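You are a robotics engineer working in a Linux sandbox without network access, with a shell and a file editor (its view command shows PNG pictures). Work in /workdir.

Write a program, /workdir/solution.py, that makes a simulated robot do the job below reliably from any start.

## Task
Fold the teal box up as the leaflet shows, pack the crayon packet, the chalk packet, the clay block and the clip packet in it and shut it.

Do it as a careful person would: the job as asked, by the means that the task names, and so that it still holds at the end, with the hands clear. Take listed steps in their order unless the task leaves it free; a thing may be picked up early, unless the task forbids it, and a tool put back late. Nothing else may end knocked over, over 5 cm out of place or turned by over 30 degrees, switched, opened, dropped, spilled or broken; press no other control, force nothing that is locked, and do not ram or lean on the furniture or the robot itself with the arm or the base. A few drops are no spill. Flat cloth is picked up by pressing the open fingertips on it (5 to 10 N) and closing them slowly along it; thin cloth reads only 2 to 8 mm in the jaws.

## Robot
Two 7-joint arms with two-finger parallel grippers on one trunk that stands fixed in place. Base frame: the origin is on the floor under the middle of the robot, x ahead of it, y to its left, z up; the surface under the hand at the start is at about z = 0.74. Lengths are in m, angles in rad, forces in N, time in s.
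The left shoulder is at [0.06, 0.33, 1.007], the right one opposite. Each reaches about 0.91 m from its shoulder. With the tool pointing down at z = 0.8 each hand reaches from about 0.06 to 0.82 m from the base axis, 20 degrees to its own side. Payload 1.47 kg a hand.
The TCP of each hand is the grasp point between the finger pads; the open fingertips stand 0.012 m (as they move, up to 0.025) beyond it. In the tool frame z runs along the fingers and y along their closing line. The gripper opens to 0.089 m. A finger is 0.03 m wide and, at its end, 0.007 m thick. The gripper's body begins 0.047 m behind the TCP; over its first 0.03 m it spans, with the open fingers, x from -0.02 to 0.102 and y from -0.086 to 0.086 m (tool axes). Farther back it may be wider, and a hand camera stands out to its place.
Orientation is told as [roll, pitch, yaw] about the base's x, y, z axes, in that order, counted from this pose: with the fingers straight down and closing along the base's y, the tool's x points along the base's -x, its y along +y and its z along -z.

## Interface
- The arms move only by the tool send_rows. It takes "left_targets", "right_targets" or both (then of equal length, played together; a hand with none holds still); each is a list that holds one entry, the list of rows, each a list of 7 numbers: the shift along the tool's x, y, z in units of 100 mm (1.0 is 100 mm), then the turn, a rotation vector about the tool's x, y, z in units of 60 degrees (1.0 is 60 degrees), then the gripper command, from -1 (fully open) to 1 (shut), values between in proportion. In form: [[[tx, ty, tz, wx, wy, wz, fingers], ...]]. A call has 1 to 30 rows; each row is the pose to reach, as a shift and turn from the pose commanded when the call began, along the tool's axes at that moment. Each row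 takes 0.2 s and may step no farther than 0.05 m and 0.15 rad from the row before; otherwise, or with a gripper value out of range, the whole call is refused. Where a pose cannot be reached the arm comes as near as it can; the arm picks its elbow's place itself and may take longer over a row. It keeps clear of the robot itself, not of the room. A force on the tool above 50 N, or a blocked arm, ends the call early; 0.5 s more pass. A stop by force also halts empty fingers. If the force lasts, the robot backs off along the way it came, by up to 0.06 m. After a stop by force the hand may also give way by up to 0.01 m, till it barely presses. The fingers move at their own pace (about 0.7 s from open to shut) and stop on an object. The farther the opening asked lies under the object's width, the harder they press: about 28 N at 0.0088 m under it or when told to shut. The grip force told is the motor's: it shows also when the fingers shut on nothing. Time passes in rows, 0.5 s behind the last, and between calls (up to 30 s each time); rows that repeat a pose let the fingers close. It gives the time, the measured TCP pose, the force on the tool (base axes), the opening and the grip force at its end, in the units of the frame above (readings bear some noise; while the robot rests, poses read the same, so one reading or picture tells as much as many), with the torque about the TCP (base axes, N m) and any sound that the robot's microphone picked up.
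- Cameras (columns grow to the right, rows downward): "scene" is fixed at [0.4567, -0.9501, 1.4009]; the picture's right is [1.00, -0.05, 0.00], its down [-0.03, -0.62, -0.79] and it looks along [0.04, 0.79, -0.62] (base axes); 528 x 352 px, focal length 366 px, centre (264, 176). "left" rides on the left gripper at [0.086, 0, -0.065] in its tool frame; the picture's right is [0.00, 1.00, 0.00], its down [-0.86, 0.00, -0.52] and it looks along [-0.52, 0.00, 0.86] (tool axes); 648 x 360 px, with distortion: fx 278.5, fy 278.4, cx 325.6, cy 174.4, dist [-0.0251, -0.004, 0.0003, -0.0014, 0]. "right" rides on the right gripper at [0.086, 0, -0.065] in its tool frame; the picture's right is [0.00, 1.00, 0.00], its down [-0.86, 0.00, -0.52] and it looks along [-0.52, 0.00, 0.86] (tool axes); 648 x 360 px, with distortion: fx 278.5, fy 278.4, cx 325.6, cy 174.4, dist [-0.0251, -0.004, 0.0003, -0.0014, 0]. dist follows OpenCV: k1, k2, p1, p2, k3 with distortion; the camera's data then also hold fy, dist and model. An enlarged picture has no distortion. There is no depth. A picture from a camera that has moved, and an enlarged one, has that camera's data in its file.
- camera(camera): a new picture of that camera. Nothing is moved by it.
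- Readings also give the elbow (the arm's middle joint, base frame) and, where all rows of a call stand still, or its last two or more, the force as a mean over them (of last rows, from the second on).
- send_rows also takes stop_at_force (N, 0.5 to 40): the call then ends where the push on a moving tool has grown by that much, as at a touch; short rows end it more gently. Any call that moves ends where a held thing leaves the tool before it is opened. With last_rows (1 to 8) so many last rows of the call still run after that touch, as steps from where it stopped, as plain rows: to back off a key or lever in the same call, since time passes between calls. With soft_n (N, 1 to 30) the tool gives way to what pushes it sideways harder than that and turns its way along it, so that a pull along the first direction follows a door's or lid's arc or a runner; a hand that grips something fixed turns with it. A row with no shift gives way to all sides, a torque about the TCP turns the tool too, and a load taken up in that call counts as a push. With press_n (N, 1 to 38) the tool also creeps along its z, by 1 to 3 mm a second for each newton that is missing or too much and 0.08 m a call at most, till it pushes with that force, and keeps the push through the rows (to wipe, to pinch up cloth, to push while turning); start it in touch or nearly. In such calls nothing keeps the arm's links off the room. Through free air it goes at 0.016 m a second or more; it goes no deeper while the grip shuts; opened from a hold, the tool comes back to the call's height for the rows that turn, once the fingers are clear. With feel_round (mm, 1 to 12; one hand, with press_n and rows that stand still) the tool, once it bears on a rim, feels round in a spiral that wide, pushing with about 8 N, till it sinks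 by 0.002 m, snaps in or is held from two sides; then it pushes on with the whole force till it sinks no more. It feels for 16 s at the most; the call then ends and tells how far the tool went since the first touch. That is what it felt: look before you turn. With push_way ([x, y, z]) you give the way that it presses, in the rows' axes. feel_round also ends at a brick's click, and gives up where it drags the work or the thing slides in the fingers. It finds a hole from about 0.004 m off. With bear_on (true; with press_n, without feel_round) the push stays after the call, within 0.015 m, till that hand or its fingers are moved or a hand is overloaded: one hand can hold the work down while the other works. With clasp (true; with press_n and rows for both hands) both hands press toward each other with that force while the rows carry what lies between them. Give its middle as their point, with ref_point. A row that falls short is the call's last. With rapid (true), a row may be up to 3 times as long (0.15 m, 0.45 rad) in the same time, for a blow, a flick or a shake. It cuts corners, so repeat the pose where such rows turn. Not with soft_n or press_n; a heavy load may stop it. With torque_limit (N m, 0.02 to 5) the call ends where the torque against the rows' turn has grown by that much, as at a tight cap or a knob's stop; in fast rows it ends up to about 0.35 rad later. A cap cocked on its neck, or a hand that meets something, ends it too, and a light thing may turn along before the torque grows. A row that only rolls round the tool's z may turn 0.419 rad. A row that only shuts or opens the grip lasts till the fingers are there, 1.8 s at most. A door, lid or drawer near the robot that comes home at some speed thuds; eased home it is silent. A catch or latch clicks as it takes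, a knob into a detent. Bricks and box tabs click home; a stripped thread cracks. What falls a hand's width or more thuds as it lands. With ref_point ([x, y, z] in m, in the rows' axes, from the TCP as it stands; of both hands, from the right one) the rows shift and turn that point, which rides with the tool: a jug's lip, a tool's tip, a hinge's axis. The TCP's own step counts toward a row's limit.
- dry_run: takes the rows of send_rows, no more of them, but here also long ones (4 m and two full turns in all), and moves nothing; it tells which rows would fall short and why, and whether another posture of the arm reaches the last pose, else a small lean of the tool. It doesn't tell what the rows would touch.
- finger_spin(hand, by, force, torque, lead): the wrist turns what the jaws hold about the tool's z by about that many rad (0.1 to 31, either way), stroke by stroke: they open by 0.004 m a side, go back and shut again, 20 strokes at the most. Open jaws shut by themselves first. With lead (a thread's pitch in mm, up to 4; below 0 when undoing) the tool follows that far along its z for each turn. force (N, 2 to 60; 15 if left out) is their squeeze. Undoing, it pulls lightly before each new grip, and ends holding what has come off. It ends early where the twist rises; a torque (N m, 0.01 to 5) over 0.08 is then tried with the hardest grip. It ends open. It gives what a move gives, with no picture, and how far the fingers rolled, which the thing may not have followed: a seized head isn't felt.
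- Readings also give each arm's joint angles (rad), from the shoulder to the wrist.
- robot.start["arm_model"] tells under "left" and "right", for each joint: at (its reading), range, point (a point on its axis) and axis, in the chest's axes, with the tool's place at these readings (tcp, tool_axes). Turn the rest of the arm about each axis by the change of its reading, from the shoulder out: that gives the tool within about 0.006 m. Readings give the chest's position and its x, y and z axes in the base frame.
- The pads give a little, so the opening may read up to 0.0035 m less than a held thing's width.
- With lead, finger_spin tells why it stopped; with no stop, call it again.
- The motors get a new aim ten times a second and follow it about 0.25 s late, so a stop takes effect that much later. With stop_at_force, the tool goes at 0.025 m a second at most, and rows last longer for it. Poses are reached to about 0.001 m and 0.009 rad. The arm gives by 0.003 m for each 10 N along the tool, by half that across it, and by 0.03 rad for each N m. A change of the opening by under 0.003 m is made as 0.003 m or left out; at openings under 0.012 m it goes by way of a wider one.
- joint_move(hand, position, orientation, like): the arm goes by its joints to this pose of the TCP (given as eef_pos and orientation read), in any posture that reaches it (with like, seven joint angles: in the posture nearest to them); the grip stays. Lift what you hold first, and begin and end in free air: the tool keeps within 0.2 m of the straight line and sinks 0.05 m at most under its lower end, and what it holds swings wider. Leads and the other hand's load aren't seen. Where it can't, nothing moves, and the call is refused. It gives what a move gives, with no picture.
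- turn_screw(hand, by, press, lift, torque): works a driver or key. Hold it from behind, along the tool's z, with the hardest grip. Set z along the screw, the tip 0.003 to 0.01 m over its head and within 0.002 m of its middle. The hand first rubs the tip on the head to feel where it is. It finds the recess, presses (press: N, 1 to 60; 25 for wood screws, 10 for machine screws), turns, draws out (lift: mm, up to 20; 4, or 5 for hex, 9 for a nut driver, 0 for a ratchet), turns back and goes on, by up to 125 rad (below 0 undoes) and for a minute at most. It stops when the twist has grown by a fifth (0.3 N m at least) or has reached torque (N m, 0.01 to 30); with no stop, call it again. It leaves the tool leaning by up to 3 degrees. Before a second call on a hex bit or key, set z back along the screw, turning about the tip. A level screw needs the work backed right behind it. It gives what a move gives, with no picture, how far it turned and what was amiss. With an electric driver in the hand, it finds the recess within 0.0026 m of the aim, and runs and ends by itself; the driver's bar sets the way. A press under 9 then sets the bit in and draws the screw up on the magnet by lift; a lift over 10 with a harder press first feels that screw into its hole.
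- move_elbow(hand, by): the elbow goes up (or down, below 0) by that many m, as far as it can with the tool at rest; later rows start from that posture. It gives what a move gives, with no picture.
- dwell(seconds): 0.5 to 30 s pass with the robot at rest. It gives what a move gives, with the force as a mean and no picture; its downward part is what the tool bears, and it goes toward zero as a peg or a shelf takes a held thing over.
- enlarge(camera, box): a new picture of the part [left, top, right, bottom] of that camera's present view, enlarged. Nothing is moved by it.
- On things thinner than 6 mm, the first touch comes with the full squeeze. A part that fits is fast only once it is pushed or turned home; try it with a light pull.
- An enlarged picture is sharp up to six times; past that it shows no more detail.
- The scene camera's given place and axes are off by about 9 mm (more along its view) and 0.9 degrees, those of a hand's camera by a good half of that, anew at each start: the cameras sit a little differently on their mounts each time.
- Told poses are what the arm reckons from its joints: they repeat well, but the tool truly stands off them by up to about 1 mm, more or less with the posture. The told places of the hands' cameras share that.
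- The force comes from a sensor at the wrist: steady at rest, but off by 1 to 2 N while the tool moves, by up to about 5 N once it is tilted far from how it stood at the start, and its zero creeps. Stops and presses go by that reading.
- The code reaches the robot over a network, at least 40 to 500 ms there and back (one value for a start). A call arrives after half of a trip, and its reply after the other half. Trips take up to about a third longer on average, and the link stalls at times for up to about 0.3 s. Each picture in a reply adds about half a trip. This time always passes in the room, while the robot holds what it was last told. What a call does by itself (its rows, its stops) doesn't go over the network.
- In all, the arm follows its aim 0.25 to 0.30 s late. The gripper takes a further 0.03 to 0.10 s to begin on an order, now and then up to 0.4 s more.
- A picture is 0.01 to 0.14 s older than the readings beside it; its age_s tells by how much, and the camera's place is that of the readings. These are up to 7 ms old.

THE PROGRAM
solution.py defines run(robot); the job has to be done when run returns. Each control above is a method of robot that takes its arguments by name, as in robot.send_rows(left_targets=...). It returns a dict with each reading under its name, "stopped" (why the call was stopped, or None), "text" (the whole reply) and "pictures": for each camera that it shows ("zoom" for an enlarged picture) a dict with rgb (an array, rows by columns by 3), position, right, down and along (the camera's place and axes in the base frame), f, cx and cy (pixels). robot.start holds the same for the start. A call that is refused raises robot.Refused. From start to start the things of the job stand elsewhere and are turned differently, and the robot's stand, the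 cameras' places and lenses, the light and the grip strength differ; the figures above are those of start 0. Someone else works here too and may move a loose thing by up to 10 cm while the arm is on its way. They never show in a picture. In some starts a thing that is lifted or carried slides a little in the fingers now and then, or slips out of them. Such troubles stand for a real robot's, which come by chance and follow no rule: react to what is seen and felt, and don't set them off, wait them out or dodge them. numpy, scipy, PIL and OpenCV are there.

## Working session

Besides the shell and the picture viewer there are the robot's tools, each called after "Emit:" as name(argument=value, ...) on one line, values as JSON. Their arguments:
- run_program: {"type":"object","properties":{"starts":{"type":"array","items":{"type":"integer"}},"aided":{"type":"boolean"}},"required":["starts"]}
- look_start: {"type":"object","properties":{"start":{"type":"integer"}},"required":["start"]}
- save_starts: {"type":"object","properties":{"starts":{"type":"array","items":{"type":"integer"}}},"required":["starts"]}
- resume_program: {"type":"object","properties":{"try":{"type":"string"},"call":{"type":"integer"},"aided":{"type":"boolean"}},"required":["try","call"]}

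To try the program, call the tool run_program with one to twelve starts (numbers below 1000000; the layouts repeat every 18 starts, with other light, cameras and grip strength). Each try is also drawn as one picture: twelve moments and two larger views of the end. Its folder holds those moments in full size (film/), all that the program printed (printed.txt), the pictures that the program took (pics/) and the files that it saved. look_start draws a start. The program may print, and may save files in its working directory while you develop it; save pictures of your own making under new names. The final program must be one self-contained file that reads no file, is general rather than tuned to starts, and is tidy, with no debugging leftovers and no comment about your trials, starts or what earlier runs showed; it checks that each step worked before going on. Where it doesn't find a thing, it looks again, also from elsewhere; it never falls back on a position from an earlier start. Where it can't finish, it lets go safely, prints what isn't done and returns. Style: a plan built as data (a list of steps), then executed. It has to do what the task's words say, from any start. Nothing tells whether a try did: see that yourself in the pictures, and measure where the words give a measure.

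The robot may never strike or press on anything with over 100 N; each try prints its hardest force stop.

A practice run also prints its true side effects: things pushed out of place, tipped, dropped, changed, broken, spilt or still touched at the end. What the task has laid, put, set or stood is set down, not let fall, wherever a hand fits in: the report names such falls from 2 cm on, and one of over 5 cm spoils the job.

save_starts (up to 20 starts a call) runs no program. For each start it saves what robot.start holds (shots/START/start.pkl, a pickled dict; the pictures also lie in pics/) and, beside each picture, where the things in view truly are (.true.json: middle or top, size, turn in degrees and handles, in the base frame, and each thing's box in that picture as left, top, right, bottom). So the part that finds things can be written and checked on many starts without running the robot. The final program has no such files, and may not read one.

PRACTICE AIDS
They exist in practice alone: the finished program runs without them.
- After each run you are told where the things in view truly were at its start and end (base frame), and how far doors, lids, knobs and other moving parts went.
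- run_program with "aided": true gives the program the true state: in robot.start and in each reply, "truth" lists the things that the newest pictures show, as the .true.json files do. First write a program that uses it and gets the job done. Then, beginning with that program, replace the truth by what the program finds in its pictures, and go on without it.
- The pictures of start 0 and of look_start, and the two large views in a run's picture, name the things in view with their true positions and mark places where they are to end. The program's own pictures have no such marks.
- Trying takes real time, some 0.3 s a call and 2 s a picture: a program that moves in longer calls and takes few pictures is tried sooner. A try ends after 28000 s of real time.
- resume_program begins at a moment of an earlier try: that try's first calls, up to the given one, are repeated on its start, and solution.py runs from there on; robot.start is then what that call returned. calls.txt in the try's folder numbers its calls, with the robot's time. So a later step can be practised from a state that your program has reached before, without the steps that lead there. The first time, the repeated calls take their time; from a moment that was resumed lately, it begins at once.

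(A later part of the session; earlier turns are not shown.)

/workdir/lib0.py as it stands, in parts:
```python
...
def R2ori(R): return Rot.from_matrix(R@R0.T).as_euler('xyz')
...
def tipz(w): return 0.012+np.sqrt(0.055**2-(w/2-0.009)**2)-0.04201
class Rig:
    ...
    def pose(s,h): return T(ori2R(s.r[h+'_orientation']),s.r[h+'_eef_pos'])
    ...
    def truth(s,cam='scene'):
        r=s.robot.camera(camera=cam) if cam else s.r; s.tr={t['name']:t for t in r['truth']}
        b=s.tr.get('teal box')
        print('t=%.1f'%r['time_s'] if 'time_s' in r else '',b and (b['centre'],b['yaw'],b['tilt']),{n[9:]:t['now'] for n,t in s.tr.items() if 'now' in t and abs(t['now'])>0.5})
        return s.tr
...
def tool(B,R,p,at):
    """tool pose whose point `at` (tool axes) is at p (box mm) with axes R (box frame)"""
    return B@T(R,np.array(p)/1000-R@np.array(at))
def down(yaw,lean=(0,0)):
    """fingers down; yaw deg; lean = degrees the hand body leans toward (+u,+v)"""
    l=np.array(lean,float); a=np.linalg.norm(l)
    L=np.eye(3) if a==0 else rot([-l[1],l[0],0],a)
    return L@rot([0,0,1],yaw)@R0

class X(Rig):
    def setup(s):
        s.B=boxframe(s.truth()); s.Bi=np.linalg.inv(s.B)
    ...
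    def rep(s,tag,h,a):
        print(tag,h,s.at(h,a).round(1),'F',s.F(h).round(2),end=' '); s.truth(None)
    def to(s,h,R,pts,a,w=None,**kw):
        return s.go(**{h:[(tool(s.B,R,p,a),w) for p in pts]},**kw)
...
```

View /workdir/start0/pics/000_scene.png

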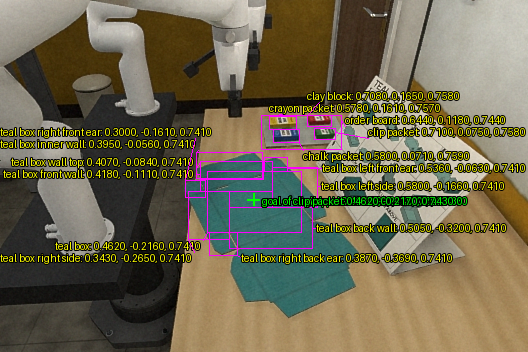

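View /workdir/v/ortho0.png

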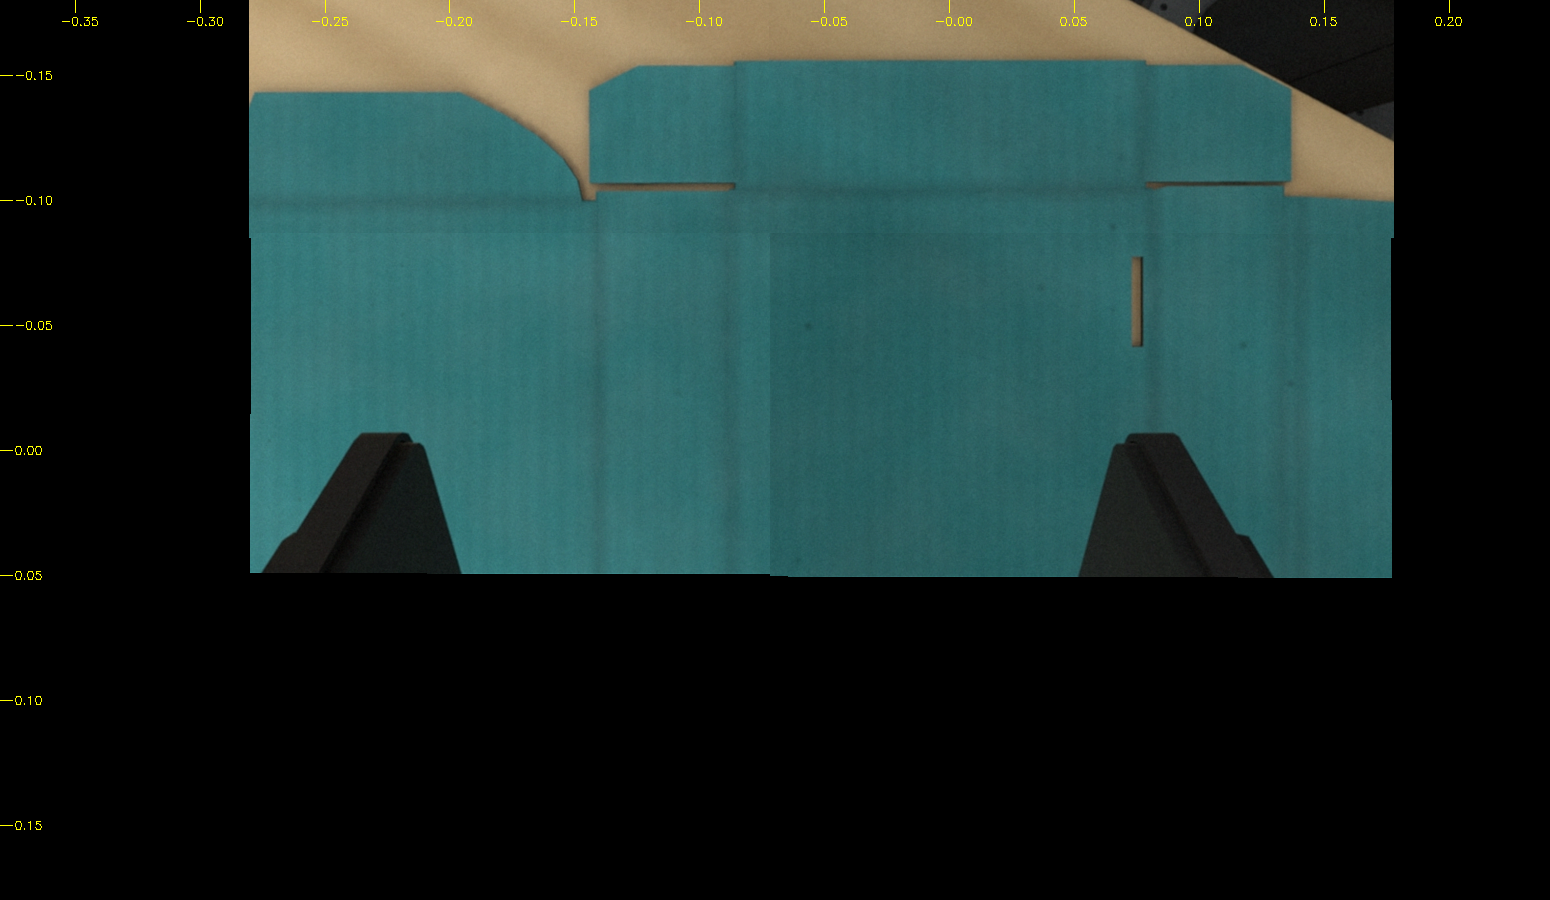

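```bash
cd /workdir; ls runs/002_start4/pics runs/003_start1/pics runs/004_start1/pics; cat runs/017_start7/calls.txt | tail -30; cat runs/017_start7/printed.txt | tail -50; python3 -c "
import json
for t in json.load(open('shots/7/pics/000_scene.true.json')): print(t)
" | cut -c1-400
```

```text
runs/002_start4/pics:
000_left.json
000_left.png
000_right.json
000_right.png
000_scene.json
000_scene.png
001_zoom.json
001_zoom.png
002_zoom.json
002_zoom.png
003_zoom.json
003_zoom.png
004_zoom.json
004_zoom.png
005_zoom.json
005_zoom.png
006_zoom.json
006_zoom.png
007_zoom.json
007_zoom.png
008_zoom.json
008_zoom.png
009_zoom.json
009_zoom.png

runs/003_start1/pics:
000_left.json
000_left.png
000_right.json
000_right.png
000_scene.json
000_scene.png
002_right.json
002_right.png
003_zoom.json
003_zoom.png
004_zoom.json
004_zoom.png
005_zoom.json
005_zoom.png
006_zoom.json
006_zoom.png
007_zoom.json
007_zoom.png
008_zoom.json
008_zoom.png
009_zoom.json
009_zoom.png
010_zoom.json
010_zoom.png
011_zoom.json
011_zoom.png
012_zoom.json
012_zoom.png
013_zoom.json
013_zoom.png
016_right.json
016_right.png

runs/004_start1/pics:
000_left.json
000_left.png
000_right.json
000_right.png
000_scene.json
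000_scene.png
002_right.json
002_right.png
003_zoom.json
003_zoom.png
004_zoom.json
004_zoom.png
005_zoom.json
005_zoom.png
006_zoom.json
006_zoom.png
007_zoom.json
007_zoom.png
008_zoom.json
008_zoom.png
009_zoom.json
009_zoom.png
010_zoom.json
010_zoom.png
013_right.json
013_right.png
015_right.json
015_right.png
016_zoom.json
016_zoom.png
017_zoom.json
017_zoom.png
018_zoom.json
018_zoom.png
019_zoom.json
019_zoom.png
021_right.json
021_right.png
022_zoom.json
022_zoom.png
023_zoom.json
023_zoom.png
024_zoom.json
024_zoom.png
025_zoom.json
025_zoom.png
028_right.json
028_right.png
029_zoom.json
029_zoom.png
030_zoom.json
030_zoom.png
031_zoom.json
031_zoom.png
032_zoom.json
032_zoom.png
14 18.0 s send_rows
15 18.8 s send_rows
16 19.5 s send_rows
17 20.3 s send_rows
18 21.1 s send_rows
19 21.9 s send_rows
20 22.7 s send_rows
21 23.5 s send_rows
22 24.3 s send_rows
23 25.8 s send_rows
24 26.6 s send_rows
25 27.8 s send_rows
26 28.6 s send_rows
27 29.3 s send_rows
28 30.1 s send_rows
29 30.9 s send_rows
30 31.7 s send_rows
31 32.5 s send_rows
32 33.3 s send_rows
33 34.1 s send_rows
34 34.8 s send_rows
35 35.6 s send_rows
36 36.4 s send_rows
37 37.2 s send_rows
38 38.0 s send_rows
39 38.8 s send_rows
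40 39.6 s send_rows
41 40.4 s send_rows
42 41.1 s send_rows
43 41.9 s send_rows
 ([0.507, -0.209, 0.741], -177.0, 0) {}
== pad
(-151.0, 0.3) right [-154.5   -0.2    0.6] F [-8.49 -1.56  2.9 ] t=14.0 ([0.507, -0.209, 0.741], -177.0, 0) {}
(-150.2, 0.3) right [-154.5   -0.2    0.5] F [-8.38 -1.36  2.6 ] t=14.8 ([0.507, -0.209, 0.741], -177.0, 0) {}
(-149.4, 0.3) right [-154.4   -0.2    0.6] F [-9.96 -0.98  2.2 ] t=15.6 ([0.507, -0.209, 0.741], -177.0, 0) {}
(-149.4, 2.3) right [-154.3   -0.2    1.3] F [-9.42 -0.11 -0.1 ] t=16.4 ([0.507, -0.209, 0.741], -177.0, 0) {'right side': 0.8}
(-149.1, 4.3) right [-153.9   -0.     3. ] F [-9.29  0.39 -0.5 ] t=17.2 ([0.507, -0.209, 0.741], -177.0, 0) {'right side': 2.9}
(-148.6, 6.3) right [-153.5   -0.1    4.7] F [-9.22 -0.22 -0.4 ] t=18.0 ([0.507, -0.209, 0.741], -177.0, 0) {'right side': 4.9}
(-148.1, 8.3) right [-153.6   -0.2    7. ] F [-10.33  -0.36  -0.9 ] t=18.8 ([0.507, -0.209, 0.741], -177.0, 0) {'right side': 7.1}
(-147.8, 10.3) right [-153.    -0.4    8.4] F [-10.67  -1.14  -0.7 ] t=19.5 ([0.507, -0.209, 0.741], -177.0, 0) {'right side': 8.9}
(-147.6, 12.3) right [-152.4   -0.5   10.9] F [-8.86  0.97 -1.5 ] t=20.3 ([0.507, -0.209, 0.741], -177.0, 0) {'right side': 11.5}
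(-146.7, 14.3) right [-152.1   -0.7   12.4] F [-10.43  -0.35  -1.6 ] t=21.1 ([0.507, -0.209, 0.741], -177.0, 0) {'right side': 13.0}
(-146.3, 16.3) right [-151.4   -0.8   14.3] F [-10.46  -0.85  -1.6 ] t=21.9 ([0.507, -0.209, 0.741], -177.0, 0) {'right side': 15.2}
(-145.7, 18.3) right [-150.8   -0.6   16.5] F [-9.36 -0.91 -1.4 ] t=22.7 ([0.508, -0.209, 0.741], -177.0, 0) {'right side': 17.3}
(-144.7, 20.3) right [-149.9   -0.4   18.2] F [-9.84 -0.49 -1.3 ] t=23.5 ([0.508, -0.209, 0.741], -177.0, 0) {'right side': 18.7}
(-143.3, 23.3) right [-142.8    0.6   23.6] F [-0.21 -0.19  0.  ] t=24.3 ([0.508, -0.209, 0.741], -177.0, 0) {'right side': 2.8}
left left [18.7 60.7  1.4] F [ 0.56 -0.83 37.4 ] t=24.3 ([0.508, -0.209, 0.741], -177.0, 0) {'right side': 2.8}
== outer
(-151.0, 0.3) right [-153.8    0.1    0.1] F [-5.28  0.58  1.9 ] t=28.6 ([0.508, -0.209, 0.741], -177.0, 0) {'right side': 2.5}
(-148.6, 0.3) right [-153.6   -0.    -0.1] F [-9.93 -0.28  5.5 ] t=29.3 ([0.508, -0.209, 0.741], -177.0, 0) {'right side': 2.5}
(-148.6, 2.3) right [-153.6    0.2    0.7] F [-8.06  0.92  0.4 ] t=30.1 ([0.508, -0.209, 0.741], -177.0, 0) {'right side': 3.3}
(-147.8, 4.3) right [-153.2   -0.1    2.5] F [-9.58  2.5   0.2 ] t=30.9 ([0.508, -0.209, 0.741], -177.0, 0) {'right side': 5.2}
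(-147.5, 6.3) right [-153.    -0.3    4.5] F [-9.7   0.31 -0.4 ] t=31.7 ([0.508, -0.209, 0.741], -177.0, 0) {'right side': 7.2}
(-147.1, 8.3) right [-152.7   -0.2    6.7] F [-9.53 -0.4  -0.6 ] t=32.5 ([0.508, -0.209, 0.741], -177.0, 0) {'right side': 9.6}
(-146.6, 10.3) right [-151.6   -0.5    8.8] F [-8.51  0.05 -0.8 ] t=33.3 ([0.508, -0.209, 0.741], -177.0, 0) {'right side': 12.2}
(-145.6, 12.3) right [-151.1   -0.3    9.7] F [-9.19  0.38 -0.8 ] t=34.1 ([0.508, -0.209, 0.741], -177.0, 0) {'right side': 13.3}
(-144.8, 14.3) right [-150.5   -0.4   12.1] F [-9.39  0.39 -1.1 ] t=34.8 ([0.508, -0.209, 0.741], -177.0, 0) {'right side': 15.9}
(-144.0, 16.3) right [-149.9   -0.6   14.2] F [-9.21  0.08 -1.4 ] t=35.6 ([0.508, -0.209, 0.741], -177.0, 0) {'right side': 18.1}
(-143.1, 18.3) right [-149.3   -0.6   16. ] F [-10.16   1.03  -1.1 ] t=36.4 ([0.508, -0.209, 0.741], -177.0, 0) {'right side': 20.1}
(-142.4, 20.3) right [-148.3   -0.7   17.8] F [-8.61 -0.05 -1.6 ] t=37.2 ([0.508, -0.209, 0.741], -177.0, 0) {'right side': 22.6}
(-140.5, 23.3) right [-146.7   -0.6   21.3] F [-10.09  -1.37  -0.5 ] t=38.0 ([0.508, -0.209, 0.741], -177.0, 0) {'right side': 26.6}
(-139.0, 26.3) right [-145.1   -0.7   24.5] F [-10.65  -0.74   0.8 ] t=38.8 ([0.508, -0.209, 0.741], -177.0, 0) {'right side': 31.7}
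(-138.1, 29.3) right [-142.8   -0.8   27.8] F [-8.99 -1.43  0.8 ] t=39.6 ([0.509, -0.209, 0.741], -177.0, 0) {'right side': 36.4}
(-136.7, 32.3) right [-140.3   -0.9   30.9] F [-6.71 -1.95  0.  ] t=40.4 ([0.509, -0.209, 0.741], -177.0, 0) {'right side': 40.7}
(-134.1, 35.3) right [-137.3   -0.8   34.4] F [-6.43 -2.37  0.6 ] t=41.1 ([0.509, -0.209, 0.741], -177.0, 0) {'right side': 45.8}
(-131.0, 38.3) right [-133.4   -0.6   37.9] F [-5.71 -1.9   1.  ] t=41.9 ([0.509, -0.209, 0.741], -177.0, 0) {'right side': 51.6}
time_s
things
```

```bash
cd /workdir; cat > body.py <<'EOF'
def run(robot):
    g=X(robot); g.setup()
    a=np.array([0,0.0045,tipz(0)])
    R=down(-90)
    g.cmd['right']=tool(g.B,R,[-131,0,38.3],a)
    def mv(u,z,R=R,a=a,v=0):
        g.to('right',R,[[u,v,z]],a,v=0.06,hold=1); g.rep((u,z),'right',a)
    mv(-120,38);mv(-130,38);mv(-140,34);mv(-150,30);mv(-120,38)
    mv(-108,40);mv(-120,38);mv(-130,36);mv(-140,34);mv(-108,40)
    mv(-98,40);mv(-110,40);mv(-120,38);mv(-130,36);mv(-98,40)
    mv(-88,39);mv(-100,40);mv(-110,40);mv(-120,38);mv(-88,39)
    mv(-78,35);mv(-90,39);mv(-100,40);mv(-110,40);mv(-120,38);mv(-90,39)
    mv(-68,28);mv(-80,36);mv(-90,39);mv(-100,40);mv(-110,40);mv(-120,38)
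    g.r=robot.dwell(seconds=20); g.truth('scene')
EOF
cat lib0.py body.py > solution.py
```

```text
(no output)
```

Emit:
resume_program(try="017_start7", call=43, aided=true)

```text
start 7: the program ran to its end; ended at 98 s after 35 calls; force stops 0; side effects: art box is still touched; picture: runs/019_start7/film.png
truly, at the start (base frame, m): teal box middle [0.507, -0.209, 0.741], turned -177.0 degrees; crayon packet middle [0.619, 0.173, 0.757], turned 141.0 degrees; teal box inside top [0.507, -0.211, 0.743], turned -177.0 degrees; chalk packet middle [0.549, 0.23, 0.759], turned 141.0 degrees; clay block middle [0.537, 0.072, 0.758], turned 141.0 degrees; clip packet middle [0.467, 0.129, 0.758], turned 141.0 degrees; order board middle [0.543, 0.151, 0.744], turned 141.0 degrees; teal box right side middle [0.379, -0.216, 0.741], turned to -0.0 degrees (shut 90.0, open 0.0); teal box right front ear middle [0.373, -0.103, 0.742], turned to -0.0 degrees (shut 90.0, open 0.0); teal box front wall middle [0.501, -0.096, 0.742], turned to -0.0 degrees (shut 90.0, open 0.0); teal box right back ear middle [0.385, -0.328, 0.741], turned to 0.0 degrees (shut 90.0, open 0.0); teal box wall top middle [0.5, -0.066, 0.741], turned to 0.0 degrees (shut 90.0, open 0.0); teal box back wall middle [0.512, -0.322, 0.742], turned to 0.0 degrees (shut 90.0, open 0.0); teal box inner wall middle [0.498, -0.037, 0.741], turned to 0.0 degrees (shut 90.0, open 0.0); teal box left side middle [0.635, -0.203, 0.741], turned to -0.0 degrees (shut 90.0, open 0.0); teal box left front ear middle [0.629, -0.09, 0.742], turned to -0.0 degrees (shut 90.0, open 0.0)
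truly, at the end (base frame, m): teal box middle [0.509, -0.209, 0.741], turned -177.0 degrees; teal box inside top [0.509, -0.211, 0.743], turned -177.0 degrees; clay block middle [0.537, 0.072, 0.758], turned 141.0 degrees; teal box right side middle [0.384, -0.216, 0.755], turned to 30.3 degrees (shut 90.0, open 0.0); teal box front wall middle [0.502, -0.096, 0.742], turned to 0.1 degrees (shut 90.0, open 0.0); teal box wall top middle [0.5, -0.066, 0.742], turned to -0.0 degrees (shut 90.0, open 0.0); teal box inner wall middle [0.498, -0.037, 0.742], turned to -0.0 degrees (shut 90.0, open 0.0); teal box right front ear middle [0.378, -0.104, 0.755], turned to 0.0 degrees (shut 90.0, open 0.0); teal box right back ear middle [0.391, -0.329, 0.755], turned to -0.0 degrees (shut 90.0, open 0.0); teal box left front ear middle [0.63, -0.089, 0.742], turned to 0.0 degrees (shut 90.0, open 0.0); teal box left side middle [0.637, -0.201, 0.742], turned to 0.0 degrees (shut 90.0, open 0.0); teal box back wall middle [0.515, -0.322, 0.742], turned to 0.0 degrees (shut 90.0, open 0.0); teal box left back ear middle [0.643, -0.314, 0.742], turned to 0.0 degrees (shut 90.0, open 0.0); teal box right lid wing middle [0.405, -0.44, 0.742], turned to -0.0 degrees (shut 90.0, open 0.0); teal box lid middle [0.522, -0.43, 0.742], turned to -0.0 degrees (shut 90.0, open 0.0); order board middle [0.543, 0.151, 0.744], turned 141.0 degrees
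truly, parts that move: teal box right side turns from 90 (shut) to 0 (open) degrees: -0 at the start, -0 to 65.5 on the way, 30.3 at the end; teal box right front ear turns from 90 (shut) to 0 (open) degrees: -0 at the start, -0 to -0 on the way, 0 at the end; teal box front wall turns from 90 (shut) to 0 (open) degrees: -0 at the start, -0 to 0.1 on the way, 0.1 at the end; teal box right back ear turns from 90 (shut) to 0 (open) degrees: 0 at the start, 0 to 0 on the way, -0 at the end; teal box wall top turns from 90 (shut) to 0 (open) degrees: 0 at the start, 0 to 0 on the way, -0 at the end; teal box back wall turns from 90 (shut) to 0 (open) degrees: 0 at the start, 0 to 0 on the way, 0 at the end; teal box inner wall turns from 90 (shut) to 0 (open) degrees: 0 at the start, 0 to 0 on the way, -0 at the end; teal box left side turns from 90 (shut) to 0 (open) degrees: -0 at the start, -0 to -0 on the way, 0 at the end
.09  0.11  0.2 ] t=56.0 ([0.509, -0.209, 0.741], -177.0, 0) {'right side': 30.4}
(-130, 36) right [-132.9    1.1   37. ] F [-0.29  0.12  0.1 ] t=57.0 ([0.509, -0.209, 0.741], -177.0, 0) {'right side': 30.4}
(-98, 40) right [-101.     0.1   40.8] F [-0.41 -0.18  0.1 ] t=58.4 ([0.509, -0.209, 0.741], -177.0, 0) {'right side': 30.4}
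(-88, 39) right [-90.7   0.   39.5] F [-0.19  0.11 -0.1 ] t=59.4 ([0.509, -0.209, 0.741], -177.0, 0) {'right side': 30.4}
(-100, 40) right [-102.6    1.    40.6] F [-0.3  -0.08 -0.2 ] t=60.6 ([0.509, -0.209, 0.741], -177.0, 0) {'right side': 30.4}
(-110, 40) right [-113.4    0.3   40.4] F [-0.21 -0.19  0.  ] t=61.6 ([0.509, -0.209, 0.741], -177.0, 0) {'right side': 30.4}
(-120, 38) right [-122.7    0.1   38.9] F [-0.21 -0.19 -0.1 ] t=62.5 ([0.509, -0.209, 0.741], -177.0, 0) {'right side': 30.4}
(-88, 39) right [-91.    0.6  39.6] F [-0.2   0.01  0.  ] t=63.9 ([0.509, -0.209, 0.741], -177.0, 0) {'right side': 30.3}
(-78, 35) right [-80.9   0.9  35.8] F [-0.12 -0.29  0.1 ] t=64.9 ([0.509, -0.209, 0.741], -177.0, 0) {'right side': 30.3}
(-90, 39) right [-92.9   1.   39.4] F [-0.21 -0.19 -0.1 ] t=66.1 ([0.509, -0.209, 0.741], -177.0, 0) {'right side': 30.3}
(-100, 40) right [-103.1    0.5   40. ] F [-0.21 -0.19 -0.2 ] t=67.1 ([0.509, -0.209, 0.741], -177.0, 0) {'right side': 30.3}
(-110, 40) right [-113.2    0.3   39.9] F [ 0.2  -0.01 -0.1 ] t=68.1 ([0.509, -0.209, 0.741], -177.0, 0) {'right side': 30.3}
(-120, 38) right [-122.8    0.4   38.5] F [ 0.09 -0.2   0.3 ] t=69.1 ([0.509, -0.209, 0.741], -177.0, 0) {'right side': 30.3}
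(-90, 39) right [-93.    0.2  39.6] F [-0.19  0.11 -0.1 ] t=70.5 ([0.509, -0.209, 0.741], -177.0, 0) {'right side': 30.3}
(-68, 28) right [-70.6   0.8  28.3] F [-0.21 -0.19 -0.1 ] t=71.8 ([0.509, -0.209, 0.741], -177.0, 0) {'right side': 30.3}
(-80, 36) right [-83.4   0.5  36. ] F [-0.32 -0.28 -0.1 ] t=73.0 ([0.509, -0.209, 0.741], -177.0, 0) {'right side': 30.3}
(-90, 39) right [-92.8   0.2  39.8] F [-0.2  -0.09 -0.2 ] t=74.0 ([0.509, -0.209, 0.741], -177.0, 0) {'right side': 30.3}
(-100, 40) right [-103.2    0.7   40.7] F [-0.32 -0.28 -0.2 ] t=75.0 ([0.509, -0.209, 0.741], -177.0, 0) {'right side': 30.3}
(-110, 40) right [-113.     0.9   39.9] F [-0.29  0.12  0.1 ] t=76.0 ([0.509, -0.209, 0.741], -177.0, 0) {'right side': 30.3}
(-120, 38) right [-123.6    0.1   38.3] F [-0.1   0.01 -0.2 ] t=77.0 ([0.509, -0.209, 0.741], -177.0, 0) {'right side': 30.3}
 ([0.509, -0.209, 0.741], -177.0, 0) {'right side': 30.3}
```

```bash
cd /workdir; head -12 runs/019_start7/printed.txt
```

```text
 ([0.509, -0.209, 0.741], -177.0, 0) {'right side': 51.6}
(-120, 38) right [-125.8   -0.1   43.4] F [-13.81  -5.48  19.6 ] t=43.0 ([0.509, -0.209, 0.741], -177.0, 0) {'right side': 65.5}
(-130, 38) right [-134.4   -0.4   38.4] F [-4.69 -1.66  2.6 ] t=44.0 ([0.509, -0.209, 0.741], -177.0, 0) {'right side': 54.9}
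(-140, 34) right [-143.4    0.3   34. ] F [-1.12 -0.34 -0.8 ] t=45.0 ([0.509, -0.209, 0.741], -177.0, 0) {'right side': 43.1}
(-150, 30) right [-152.9    0.8   31.2] F [-0.11 -0.09 -0.1 ] t=46.0 ([0.509, -0.209, 0.741], -177.0, 0) {'right side': 30.4}
(-120, 38) right [-122.9    0.2   38.7] F [-0.32 -0.28  0.  ] t=47.3 ([0.509, -0.209, 0.741], -177.0, 0) {'right side': 30.4}
(-108, 40) right [-110.5    0.7   41. ] F [-0.29  0.22  0.1 ] t=48.5 ([0.509, -0.209, 0.741], -177.0, 0) {'right side': 30.4}
(-120, 38) right [-123.     0.4   39.2] F [-0.2   0.01 -0.1 ] t=49.7 ([0.509, -0.209, 0.741], -177.0, 0) {'right side': 30.4}
(-130, 36) right [-133.1    0.5   36.3] F [ 0.01  0.1  -0.1 ] t=50.7 ([0.509, -0.209, 0.741], -177.0, 0) {'right side': 30.4}
(-140, 34) right [-143.2    0.6   34.5] F [-0.4   0.02  0.  ] t=51.7 ([0.509, -0.209, 0.741], -177.0, 0) {'right side': 30.4}
(-108, 40) right [-110.8    0.8   41.1] F [-0.4   0.02  0.2 ] t=53.1 ([0.509, -0.209, 0.741], -177.0, 0) {'right side': 30.4}
(-98, 40) right [-101.3    0.3   40.8] F [-0.2  -0.09  0.1 ] t=54.1 ([0.509, -0.209, 0.741], -177.0, 0) {'right side': 30.4}
```

```bash
cd /workdir; cat > body.py <<'EOF'
def run(robot):
    g=X(robot); g.setup()
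    a=np.array([0,0.0045,tipz(0)])
    R=down(-90)
    g.cmd['right']=tool(g.B,R,[-131,0,38.3],a)
    g.to('right',R,[[-150,0,30],[-175,0,30]],a,v=0.08)
    print('left',R2ori(g.Bi[:3,:3]@g.pose('left')[:3,:3]))
    R=down(0); a=np.array([-0.015,0,tipz(0)])
    def arc(th,r=40):
        t=np.radians(th)
        if th<=90: return [-101.5-53*np.cos(t)-1.5*np.sin(t),-30,max(1.5+53*np.sin(t)-13,5)]
        return [-101.5-r*np.cos(t)-1.5*np.sin(t),-30,1.5+r*np.sin(t)-1.5*np.cos(t)]
    def mv(t0,t1,tag=''):
        n=max(1,int(abs(t1-t0)/8))
        g.to('right',R,[arc(t) for t in np.linspace(t0,t1,n+1)[1:]],a,v=0.06,hold=1); g.rep((tag,t1),'right',a)
    g.to('right',R,[[-170,-30,16]],a,v=0.1,wv=0.7)
    mv(15,25);mv(25,60);mv(60,90);mv(90,70);mv(70,35,'rel')
    mv(35,120);mv(120,90);mv(90,50,'rel')
    mv(50,145);mv(145,110);mv(110,65,'rel')
    mv(65,160);mv(160,70,'rel')
    mv(70,170);mv(170,176);mv(176,120);mv(120,70,'rel')
    g.r=robot.dwell(seconds=20); g.truth(None)
    # unfold
    g.to('right',R,[[-125,-30,75],[-50,-30,75],[-50,-30,40]],a,v=0.1)
    a=np.array([0.015,0,tipz(0)])
    for u,z in ((-105,40),(-112,40),(-85,40),(-125,36),(-85,40),(-140,25),(-85,40)):
        g.to('right',R,[[u,-30,z]],a,v=0.06,hold=1); g.rep(('unf',u),'right',a)
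EOF
cat lib0.py body.py > solution.py
```

```text
(no output)
```

Emit:
resume_program(try="017_start7", call=43, aided=true)

```text
start 7: the program ran to its end; ended at 114 s after 29 calls; force stops 1, the hardest at 50 N; side effects: art box is still touched; picture: runs/020_start7/film.png
truly, at the start (base frame, m): teal box middle [0.507, -0.209, 0.741], turned -177.0 degrees; crayon packet middle [0.619, 0.173, 0.757], turned 141.0 degrees; teal box inside top [0.507, -0.211, 0.743], turned -177.0 degrees; chalk packet middle [0.549, 0.23, 0.759], turned 141.0 degrees; clay block middle [0.537, 0.072, 0.758], turned 141.0 degrees; clip packet middle [0.467, 0.129, 0.758], turned 141.0 degrees; order board middle [0.543, 0.151, 0.744], turned 141.0 degrees; teal box right side middle [0.379, -0.216, 0.741], turned to -0.0 degrees (shut 90.0, open 0.0); teal box right front ear middle [0.373, -0.103, 0.742], turned to -0.0 degrees (shut 90.0, open 0.0); teal box front wall middle [0.501, -0.096, 0.742], turned to -0.0 degrees (shut 90.0, open 0.0); teal box right back ear middle [0.385, -0.328, 0.741], turned to 0.0 degrees (shut 90.0, open 0.0); teal box wall top middle [0.5, -0.066, 0.741], turned to 0.0 degrees (shut 90.0, open 0.0); teal box back wall middle [0.512, -0.322, 0.742], turned to 0.0 degrees (shut 90.0, open 0.0); teal box inner wall middle [0.498, -0.037, 0.741], turned to 0.0 degrees (shut 90.0, open 0.0); teal box left side middle [0.635, -0.203, 0.741], turned to -0.0 degrees (shut 90.0, open 0.0); teal box left front ear middle [0.629, -0.09, 0.742], turned to -0.0 degrees (shut 90.0, open 0.0)
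truly, at the end (base frame, m): teal box middle [0.479, -0.212, 0.742], turned 180.0 degrees; teal box inside top [0.479, -0.213, 0.743], turned 180.0 degrees; teal box front wall middle [0.479, -0.098, 0.742], turned to 0.1 degrees (shut 90.0, open 0.0); teal box right side middle [0.371, -0.211, 0.767], turned to 76.3 degrees (shut 90.0, open 0.0); teal box wall top middle [0.48, -0.069, 0.742], turned to -0.0 degrees (shut 90.0, open 0.0); teal box left front ear middle [0.608, -0.1, 0.742], turned to 0.1 degrees (shut 90.0, open 0.0); teal box back wall middle [0.478, -0.325, 0.742], turned to -0.0 degrees (shut 90.0, open 0.0); teal box left side middle [0.607, -0.212, 0.742], turned to 0.2 degrees (shut 90.0, open 0.0); teal box inner wall middle [0.48, -0.039, 0.742], turned to -0.0 degrees (shut 90.0, open 0.0); teal box right back ear middle [0.361, -0.322, 0.765], turned to -19.2 degrees (shut 90.0, open 0.0); teal box right front ear middle [0.362, -0.1, 0.765], turned to -19.0 degrees (shut 90.0, open 0.0); teal box left back ear middle [0.606, -0.325, 0.742], turned to 0.1 degrees (shut 90.0, open 0.0); teal box lid middle [0.478, -0.433, 0.741], turned to 0.0 degrees (shut 90.0, open 0.0); teal box right lid wing middle [0.36, -0.436, 0.742], turned to 0.0 degrees (shut 90.0, open 0.0); teal box left lid wing middle [0.595, -0.437, 0.742], turned to 0.1 degrees (shut 90.0, open 0.0); order board middle [0.543, 0.151, 0.744], turned 141.0 degrees
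truly, parts that move: teal box right side turns from 90 (shut) to 0 (open) degrees: -0 at the start, -0 to 161.9 on the way, 76.3 at the end; teal box right front ear turns from 90 (shut) to 0 (open) degrees: -0 at the start, -78.8 to -0 on the way, -19 at the end; teal box front wall turns from 90 (shut) to 0 (open) degrees: -0 at the start, -0 to 0.2 on the way, 0.1 at the end; teal box right back ear turns from 90 (shut) to 0 (open) degrees: 0 at the start, -78.9 to 0 on the way, -19.2 at the end; teal box wall top turns from 90 (shut) to 0 (open) degrees: 0 at the start, 0 to 0 on the way, -0 at the end; teal box back wall turns from 90 (shut) to 0 (open) degrees: 0 at the start, 0 to 0.1 on the way, -0 at the end; teal box inner wall turns from 90 (shut) to 0 (open) degrees: 0 at the start, 0 to 0 on the way, -0 at the end; teal box left side turns from 90 (shut) to 0 (open) degrees: -0 at the start, -0 to 0.2 on the way, 0.2 at the end
.741], -177.0, 0) {'right side': 149.6, 'right back ear': -34.6, 'right front ear': -34.7}
('rel', 70) right [-123.7  -29.8   38.6] F [0.  0.  0.2] t=72.1 ([0.509, -0.209, 0.741], -177.0, 0) {'right side': 78.0, 'right back ear': -18.3, 'right front ear': -18.4}
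('', 170) right [-65.3 -29.4  15.2] F [-10.3   -1.56  19.7 ] t=75.3 ([0.509, -0.209, 0.741], -176.0, 0) {'right side': 160.9, 'right back ear': -76.9, 'right front ear': -76.9}
('', 176) right [-64.9 -29.3  14.3] F [-15.45  -2.39  31.1 ] t=76.3 ([0.509, -0.209, 0.741], -176.0, 0) {'right side': 161.9, 'right back ear': -78.9, 'right front ear': -78.8}
('', 120) right [-85.6 -29.9  37.5] F [-0.8  -0.06  0.8 ] t=78.5 ([0.509, -0.209, 0.741], -176.0, 0) {'right side': 115.7, 'right back ear': -39.1, 'right front ear': -39.1}
('rel', 70) right [-124.1  -29.2   39. ] F [-0.4   0.02  0.  ] t=80.4 ([0.509, -0.209, 0.741], -176.0, 0) {'right side': 88.5, 'right back ear': -39.1, 'right front ear': -39.1}
t=101.0 ([0.509, -0.209, 0.741], -176.0, 0) {'right side': 88.5, 'right back ear': -39.1, 'right front ear': -39.1}
('unf', -105) right [-105.2  -29.5   41.2] F [ 3.79 -0.3   1.3 ] t=104.6 ([0.509, -0.209, 0.741], -176.0, 0) {'right side': 82.5, 'right back ear': -39.0, 'right front ear': -39.1}
('unf', -112) right [-107.7  -28.8   42.2] F [11.64  0.49  0.  ] t=105.5 ([0.507, -0.209, 0.742], -177.0, 0) {'right side': 82.1, 'right back ear': -36.4, 'right front ear': -39.1}
('unf', -85) right [-87.3 -29.8  40.5] F [-0.29  0.12 -0.1 ] t=107.0 ([0.507, -0.209, 0.741], -177.0, 0) {'right side': 82.6, 'right back ear': -36.3, 'right front ear': -39.1}
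stopped: stopped in row 5 (left hand): the force on the tool passed its limit at 50 N (the readings are from after the stop); the commanded pose is now the measured one
('unf', -125) right [-116.3  -27.8   40. ] F [-0.29  0.22  0.2 ] t=108.6 ([0.499, -0.21, 0.742], -179.0, 0) {'right side': 78.6, 'right back ear': -23.5, 'right front ear': -23.5}
('unf', -85) right [-83.9 -30.4  41. ] F [-0.2  -0.09  0.  ] t=110.0 ([0.5, -0.21, 0.742], -179.0, 0) {'right side': 78.9, 'right back ear': -24.2, 'right front ear': -24.1}
('unf', -140) right [-138.8  -30.1   26.3] F [1.42 0.43 0.2 ] t=111.8 ([0.479, -0.212, 0.742], 180.0, 0) {'right side': 74.2, 'right back ear': -16.3, 'right front ear': -16.1}
('unf', -85) right [-84.6 -30.1  40.7] F [-0.11 -0.09  0.  ] t=113.6 ([0.479, -0.212, 0.742], 180.0, 0) {'right side': 76.3, 'right back ear': -19.2, 'right front ear': -19.0}
```

```bash
cd /workdir; cut -c1-220 runs/020_start7/printed.txt | head -18
```

```text
 ([0.509, -0.209, 0.741], -177.0, 0) {'right side': 51.6}
left [-0.035   0.018   1.5706]
('', 25) right [-153.   -29.4   11.3] F [-0.01 -0.2  -0.2 ] t=47.7 ([0.509, -0.209, 0.741], -177.0, 0) {'right side': 22.1}
('', 60) right [-136.2  -29.2   34.9] F [-7.84 -0.59  3.3 ] t=49.3 ([0.509, -0.209, 0.741], -177.0, 0) {'right side': 50.1}
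('', 90) right [-107.5  -29.4   41.6] F [-3.04  1.26 -0.2 ] t=50.7 ([0.509, -0.209, 0.741], -177.0, 0) {'right side': 84.9}
('', 70) right [-124.6  -29.7   38.4] F [-1.51 -0.12 -0.5 ] t=51.9 ([0.509, -0.209, 0.741], -177.0, 0) {'right side': 65.7}
('rel', 35) right [-148.7  -30.1   19.8] F [ 0.2  -0.01  0.2 ] t=53.5 ([0.509, -0.209, 0.741], -177.0, 0) {'right side': 41.1}
('', 120) right [-86.8 -28.6  37.8] F [-3.67  0.59  1.7 ] t=56.3 ([0.509, -0.209, 0.741], -177.0, 0) {'right side': 114.2}
('', 90) right [-106.2  -29.4   42. ] F [-1.59  0.28  0.3 ] t=57.8 ([0.509, -0.209, 0.741], -177.0, 0) {'right side': 86.4}
('rel', 50) right [-139.3  -29.2   29.7] F [0.11 0.09 0.  ] t=59.6 ([0.509, -0.209, 0.741], -177.0, 0) {'right side': 56.8}
('', 145) right [-72.6 -29.3  28.2] F [-5.28  0.48  8.1 ] t=62.6 ([0.509, -0.209, 0.741], -177.0, 0) {'right side': 139.2, 'right back ear': -8.3, 'right front ear': -8.3}
('', 110) right [-92.  -30.2  40.3] F [-1.35 -0.93  0.7 ] t=64.2 ([0.509, -0.209, 0.741], -177.0, 0) {'right side': 105.9, 'right back ear': -0.8, 'right front ear': -0.8}
('rel', 65) right [-128.2  -29.9   37.2] F [0.01 0.2  0.1 ] t=65.9 ([0.509, -0.209, 0.741], -177.0, 0) {'right side': 70.6, 'right back ear': -0.8, 'right front ear': -0.8}
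('', 160) right [-68.4 -29.   22. ] F [-13.15  -2.62  20.3 ] t=68.9 ([0.509, -0.209, 0.741], -177.0, 0) {'right side': 149.6, 'right back ear': -34.6, 'right front ear': -34.7}
('rel', 70) right [-123.7  -29.8   38.6] F [0.  0.  0.2] t=72.1 ([0.509, -0.209, 0.741], -177.0, 0) {'right side': 78.0, 'right back ear': -18.3, 'right front ear': -18.4}
('', 170) right [-65.3 -29.4  15.2] F [-10.3   -1.56  19.7 ] t=75.3 ([0.509, -0.209, 0.741], -176.0, 0) {'right side': 160.9, 'right back ear': -76.9, 'right front ear': -76.9}
('', 176) right [-64.9 -29.3  14.3] F [-15.45  -2.39  31.1 ] t=76.3 ([0.509, -0.209, 0.741], -176.0, 0) {'right side': 161.9, 'right back ear': -78.9, 'right front ear': -78.8}
('', 120) right [-85.6 -29.9  37.5] F [-0.8  -0.06  0.8 ] t=78.5 ([0.509, -0.209, 0.741], -176.0, 0) {'right side': 115.7, 'right back ear': -39.1, 'right front ear': -39.1}
```

View /workdir/runs/020_start7/film.png

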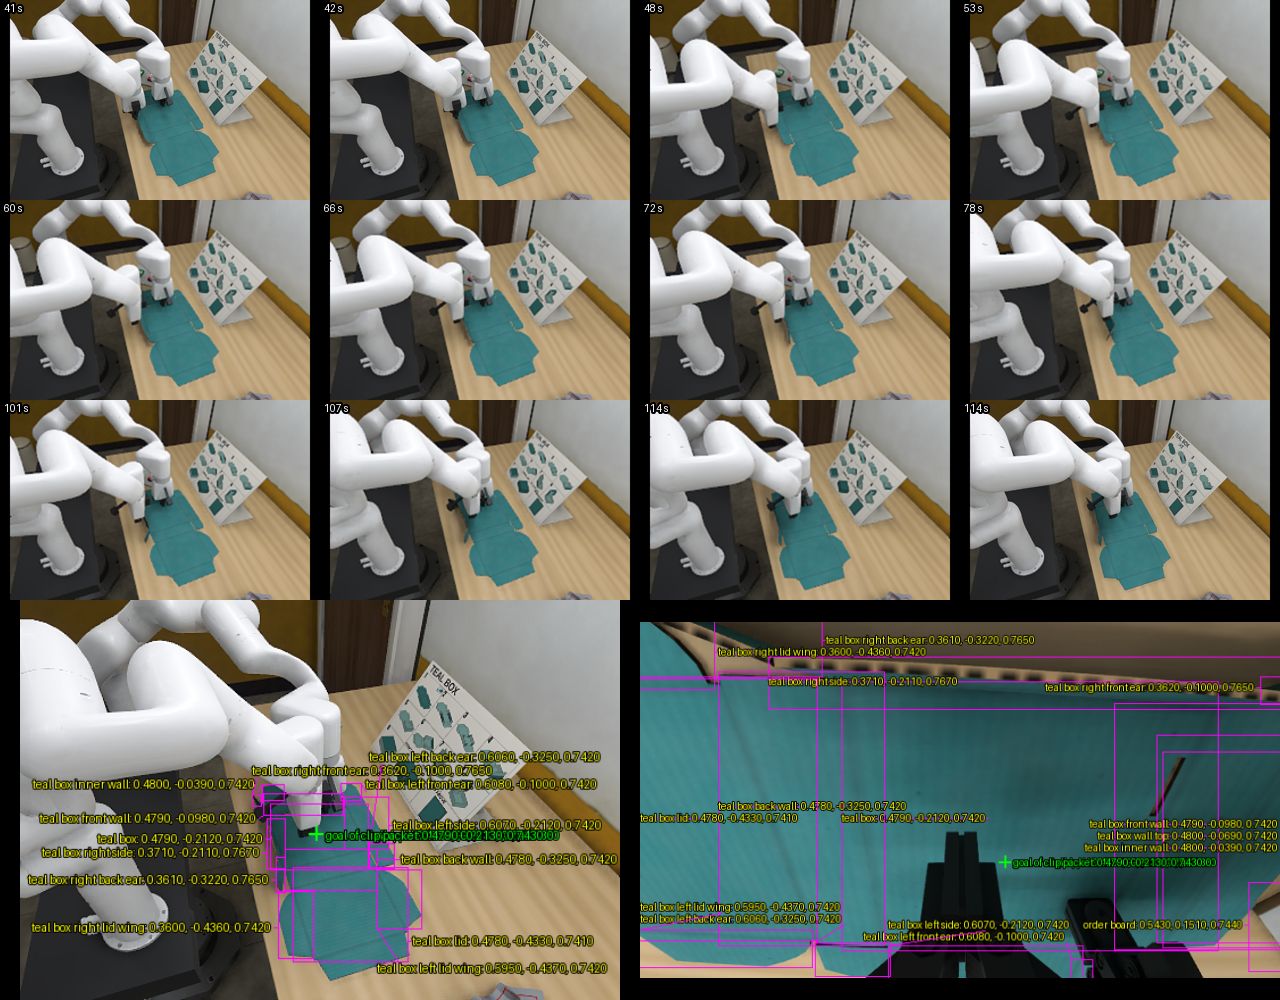

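```bash
cd /workdir; python3 -c "
import json
d=json.load(open('shots/7/pics/000_scene.true.json'))
for t in d['things']: print(t)
import glob
names=set()
for f in glob.glob('shots/*/pics/*.true.json'):
    for t in json.load(open(f))['things']: names.add(t['name'])
print(names)
" | cut -c1-300
```

```text
{'name': 'teal box', 'centre': [0.507, -0.209, 0.741], 'size': [0.203, 0.173, 0.003], 'yaw': -177.0, 'tilt': 0, 'foot_top_z': [0.74, 0.743], 'box': [226, 173, 316, 235]}
{'name': 'crayon packet', 'centre': [0.619, 0.173, 0.757], 'size': [0.052, 0.09, 0.016], 'yaw': 141.0, 'tilt': 0, 'foot_top_z': [0.749, 0.765], 'box': [254, 105, 277, 125]}
{'name': 'teal box inside', 'top': [0.507, -0.211, 0.743], 'size': [0.176, 0.136], 'yaw': -177.0}
{'name': 'chalk packet', 'centre': [0.549, 0.23, 0.759], 'size': [0.044, 0.082, 0.02], 'yaw': 141.0, 'tilt': 0, 'foot_top_z': [0.749, 0.769], 'box': [248, 101, 253, 113]}
{'name': 'clay block', 'centre': [0.537, 0.072, 0.758], 'size': [0.04, 0.075, 0.018], 'yaw': 141.0, 'tilt': 0, 'foot_top_z': [0.749, 0.767], 'box': [245, 126, 261, 145]}
{'name': 'clip packet', 'centre': [0.467, 0.129, 0.758], 'size': [0.04, 0.06, 0.018], 'yaw': 141.0, 'tilt': 0, 'foot_top_z': [0.749, 0.767], 'box': [218, 121, 233, 137]}
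{'name': 'order board', 'centre': [0.543, 0.151, 0.744], 'size': [0.18, 0.27, 0.009], 'yaw': 141.0, 'tilt': 0, 'foot_top_z': [0.74, 0.749], 'box': [207, 101, 284, 155]}
{'name': 'teal box right side', 'centre': [0.379, -0.216, 0.741], 'moves': 'turns', 'axis': [-0.05, 1.0, 0.0], 'pivot': [0.405, -0.214, 0.741], 'now': -0.0, 'shut_open': [90.0, 0.0], 'box': [209, 190, 245, 241]}
{'name': 'teal box right front ear', 'centre': [0.373, -0.103, 0.742], 'handles': [[0.376, -0.08, 0.742]], 'moves': 'turns', 'axis': [1.0, 0.05, 0.0], 'pivot': [0.374, -0.132, 0.742], 'now': -0.0, 'shut_open': [90.0, 0.0], 'box': [206, 177, 226, 194]}
{'name': 'teal box front wall', 'centre': [0.501, -0.096, 0.742], 'moves': 'turns', 'axis': [1.0, 0.05, 0.0], 'pivot': [0.502, -0.123, 0.742], 'now': -0.0, 'shut_open': [90.0, 0.0], 'box': [221, 161, 290, 189]}
{'name': 'teal box right back ear', 'centre': [0.385, -0.328, 0.741], 'handles': [[0.39, -0.35, 0.741]], 'moves': 'turns', 'axis': [-1.0, -0.05, 0.0], 'pivot': [0.382, -0.299, 0.741], 'now': 0.0, 'shut_open': [90.0, 0.0], 'box': [226, 235, 252, 258]}
{'name': 'teal box wall top', 'centre': [0.5, -0.066, 0.741], 'moves': 'turns', 'axis': [1.0, 0.05, 0.0], 'pivot': [0.5, -0.07, 0.741], 'now': 0.0, 'shut_open': [90.0, 0.0], 'box': [222, 160, 283, 177]}
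{'name': 'teal box back wall', 'centre': [0.512, -0.322, 0.742], 'moves': 'turns', 'axis': [-1.0, -0.05, 0.0], 'pivot': [0.511, -0.296, 0.741], 'now': 0.0, 'shut_open': [90.0, 0.0], 'box': [245, 214, 325, 253]}
{'name': 'teal box inner wall', 'centre': [0.498, -0.037, 0.741], 'handles': [[0.497, -0.019, 0.741]], 'moves': 'turns', 'axis': [1.0, 0.05, 0.0], 'pivot': [0.499, -0.063, 0.741], 'now': 0.0, 'shut_open': [90.0, 0.0], 'box': [218, 151, 281, 175]}
{'name': 'teal box left side', 'centre': [0.635, -0.203, 0.741], 'moves': 'turns', 'axis': [0.05, -1.0, 0.0], 'pivot': [0.608, -0.204, 0.741], 'now': -0.0, 'shut_open': [90.0, 0.0], 'box': [291, 169, 333, 214]}
{'name': 'teal box left front ear', 'centre': [0.629, -0.09, 0.742], 'handles': [[0.617, -0.068, 0.742]], 'moves': 'turns', 'axis': [1.0, 0.05, 0.0], 'pivot': [0.631, -0.119, 0.742], 'now': -0.0, 'shut_open': [90.0, 0.0], 'box': [284, 158, 305, 173]}
{'teal box wall top', 'teal box left side', 'teal box inside', 'order board', 'clay block', 'teal box left front ear', 'crayon packet', 'teal box front wall', 'teal box right back ear', 'clip packet', 'teal box right front ear', 'teal box lid', 'teal box right lid wing', 'teal box back wall', 'teal 
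```

```bash
cd /workdir; cat > topv.py <<'EOF'
import numpy as np,cv2,json,pickle
def proj(c,P):
    d=P-np.array(c['position']); z=d@np.array(c['along'])
    return np.stack([c['cx']+c['f']*(d@np.array(c['right']))/z,c['cy']+c['f']*(d@np.array(c['down']))/z],-1)
ims=[]
S=330
for s in range(18):
    st=pickle.load(open(f'shots/{s}/start.pkl','rb')); c=st['pictures']['scene']
    xs=1.05-np.arange(int(0.9*S))/S; ys=0.5-np.arange(int(1.3*S))/S
    X,Y=np.meshgrid(xs,ys,indexing='ij'); uv=proj(c,np.stack([X,Y,np.full_like(X,0.74)],-1)).astype(np.float32)
    im=cv2.remap(c['rgb'][...,::-1].copy(),uv[...,0],uv[...,1],cv2.INTER_LINEAR)
    tr={}
    for cam in('scene','left','right'):
        for t in json.load(open(f'shots/{s}/pics/000_{cam}.true.json'))['things']: tr[t['name']]=t
    px=lambda x,y:(int((0.5-y)*S),int((1.05-x)*S))
    b=tr['teal box']; o=tr.get('order board')
    print(s,b['centre'][:2],round((b['yaw']+360)%360-180),'dL %.2f'%np.hypot(b['centre'][0]-.06,b['centre'][1]-.33),'board',o and (o['centre'][:2],o['yaw']), 'chest',np.round(st['chest position'],3), [k for k in tr if 'teal' not in k and 'packet' not in k and k not in('clay block','order board')])
    cv2.circle(im,px(0.06,0.33),int(0.7*S),(0,0,255),1)
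    for x in(0.3,0.5,0.7): cv2.line(im,px(x,0.5),px(x,0.47),(0,255,255),1)
    cv2.line(im,px(0.15,0),px(0.25,0),(0,255,255),1)
    cv2.putText(im,str(s),(5,20),0,0.7,(0,255,255),2); ims.append(im)
for k in range(2):
    cv2.imwrite(f'v/top{k}.png',np.vstack([np.hstack(ims[k*9+i*3:k*9+i*3+3]) for i in range(3)]))
EOF
python3 topv.py
```

```text
0 [0.462, -0.216] 23 dL 0.68 board ([0.644, 0.118], -88.0) chest [-0.     0.     1.007] []
1 [0.495, -0.277] 28 dL 0.75 board ([0.623, 0.141], -175.0) chest [ 0.    -0.     1.007] ['box leaflet']
2 [0.564, -0.101] -14 dL 0.66 board None chest [-0.    -0.     1.007] []
3 [0.457, -0.299] -32 dL 0.74 board None chest [-0.     0.     1.007] []
4 [0.454, -0.167] 15 dL 0.63 board ([0.468, 0.216], -109.0) chest [ 0.    -0.     1.007] []
5 [0.49, -0.139] 28 dL 0.64 board None chest [-0.     0.     1.007] []
6 [0.522, -0.118] -9 dL 0.64 board ([0.528, 0.284], 12.0) chest [-0.     0.     1.007] []
7 [0.507, -0.209] 3 dL 0.70 board ([0.543, 0.151], 141.0) chest [-0.     0.     1.007] []
8 [0.392, -0.173] 8 dL 0.60 board ([0.387, 0.219], 129.0) chest [0.    0.    1.007] []
9 [0.515, -0.069] -1 dL 0.61 board ([0.649, 0.301], 118.0) chest [ 0.    -0.     1.007] []
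10 [0.45, -0.154] 19 dL 0.62 board None chest [-0.    -0.     1.007] []
11 [0.49, -0.276] 0 dL 0.74 board ([0.504, 0.036], -88.0) chest [-0.    -0.     1.007] []
12 [0.533, -0.158] -3 dL 0.68 board ([0.511, 0.183], -117.0) chest [-0.    -0.     1.007] []
13 [0.571, -0.254] 11 dL 0.78 board ([0.636, 0.069], 91.0) chest [0.    0.    1.007] []
14 [0.499, -0.067] -20 dL 0.59 board ([0.546, 0.279], -8.0) chest [-0.     0.     1.007] []
15 [0.421, -0.174] -4 dL 0.62 board ([0.565, 0.243], -88.0) chest [ 0.    -0.     1.007] []
16 [0.508, -0.237] -31 dL 0.72 board ([0.612, 0.177], 95.0) chest [0.    0.    1.007] []
17 [0.523, -0.226] -2 dL 0.72 board None chest [ 0.    -0.     1.007] []
```

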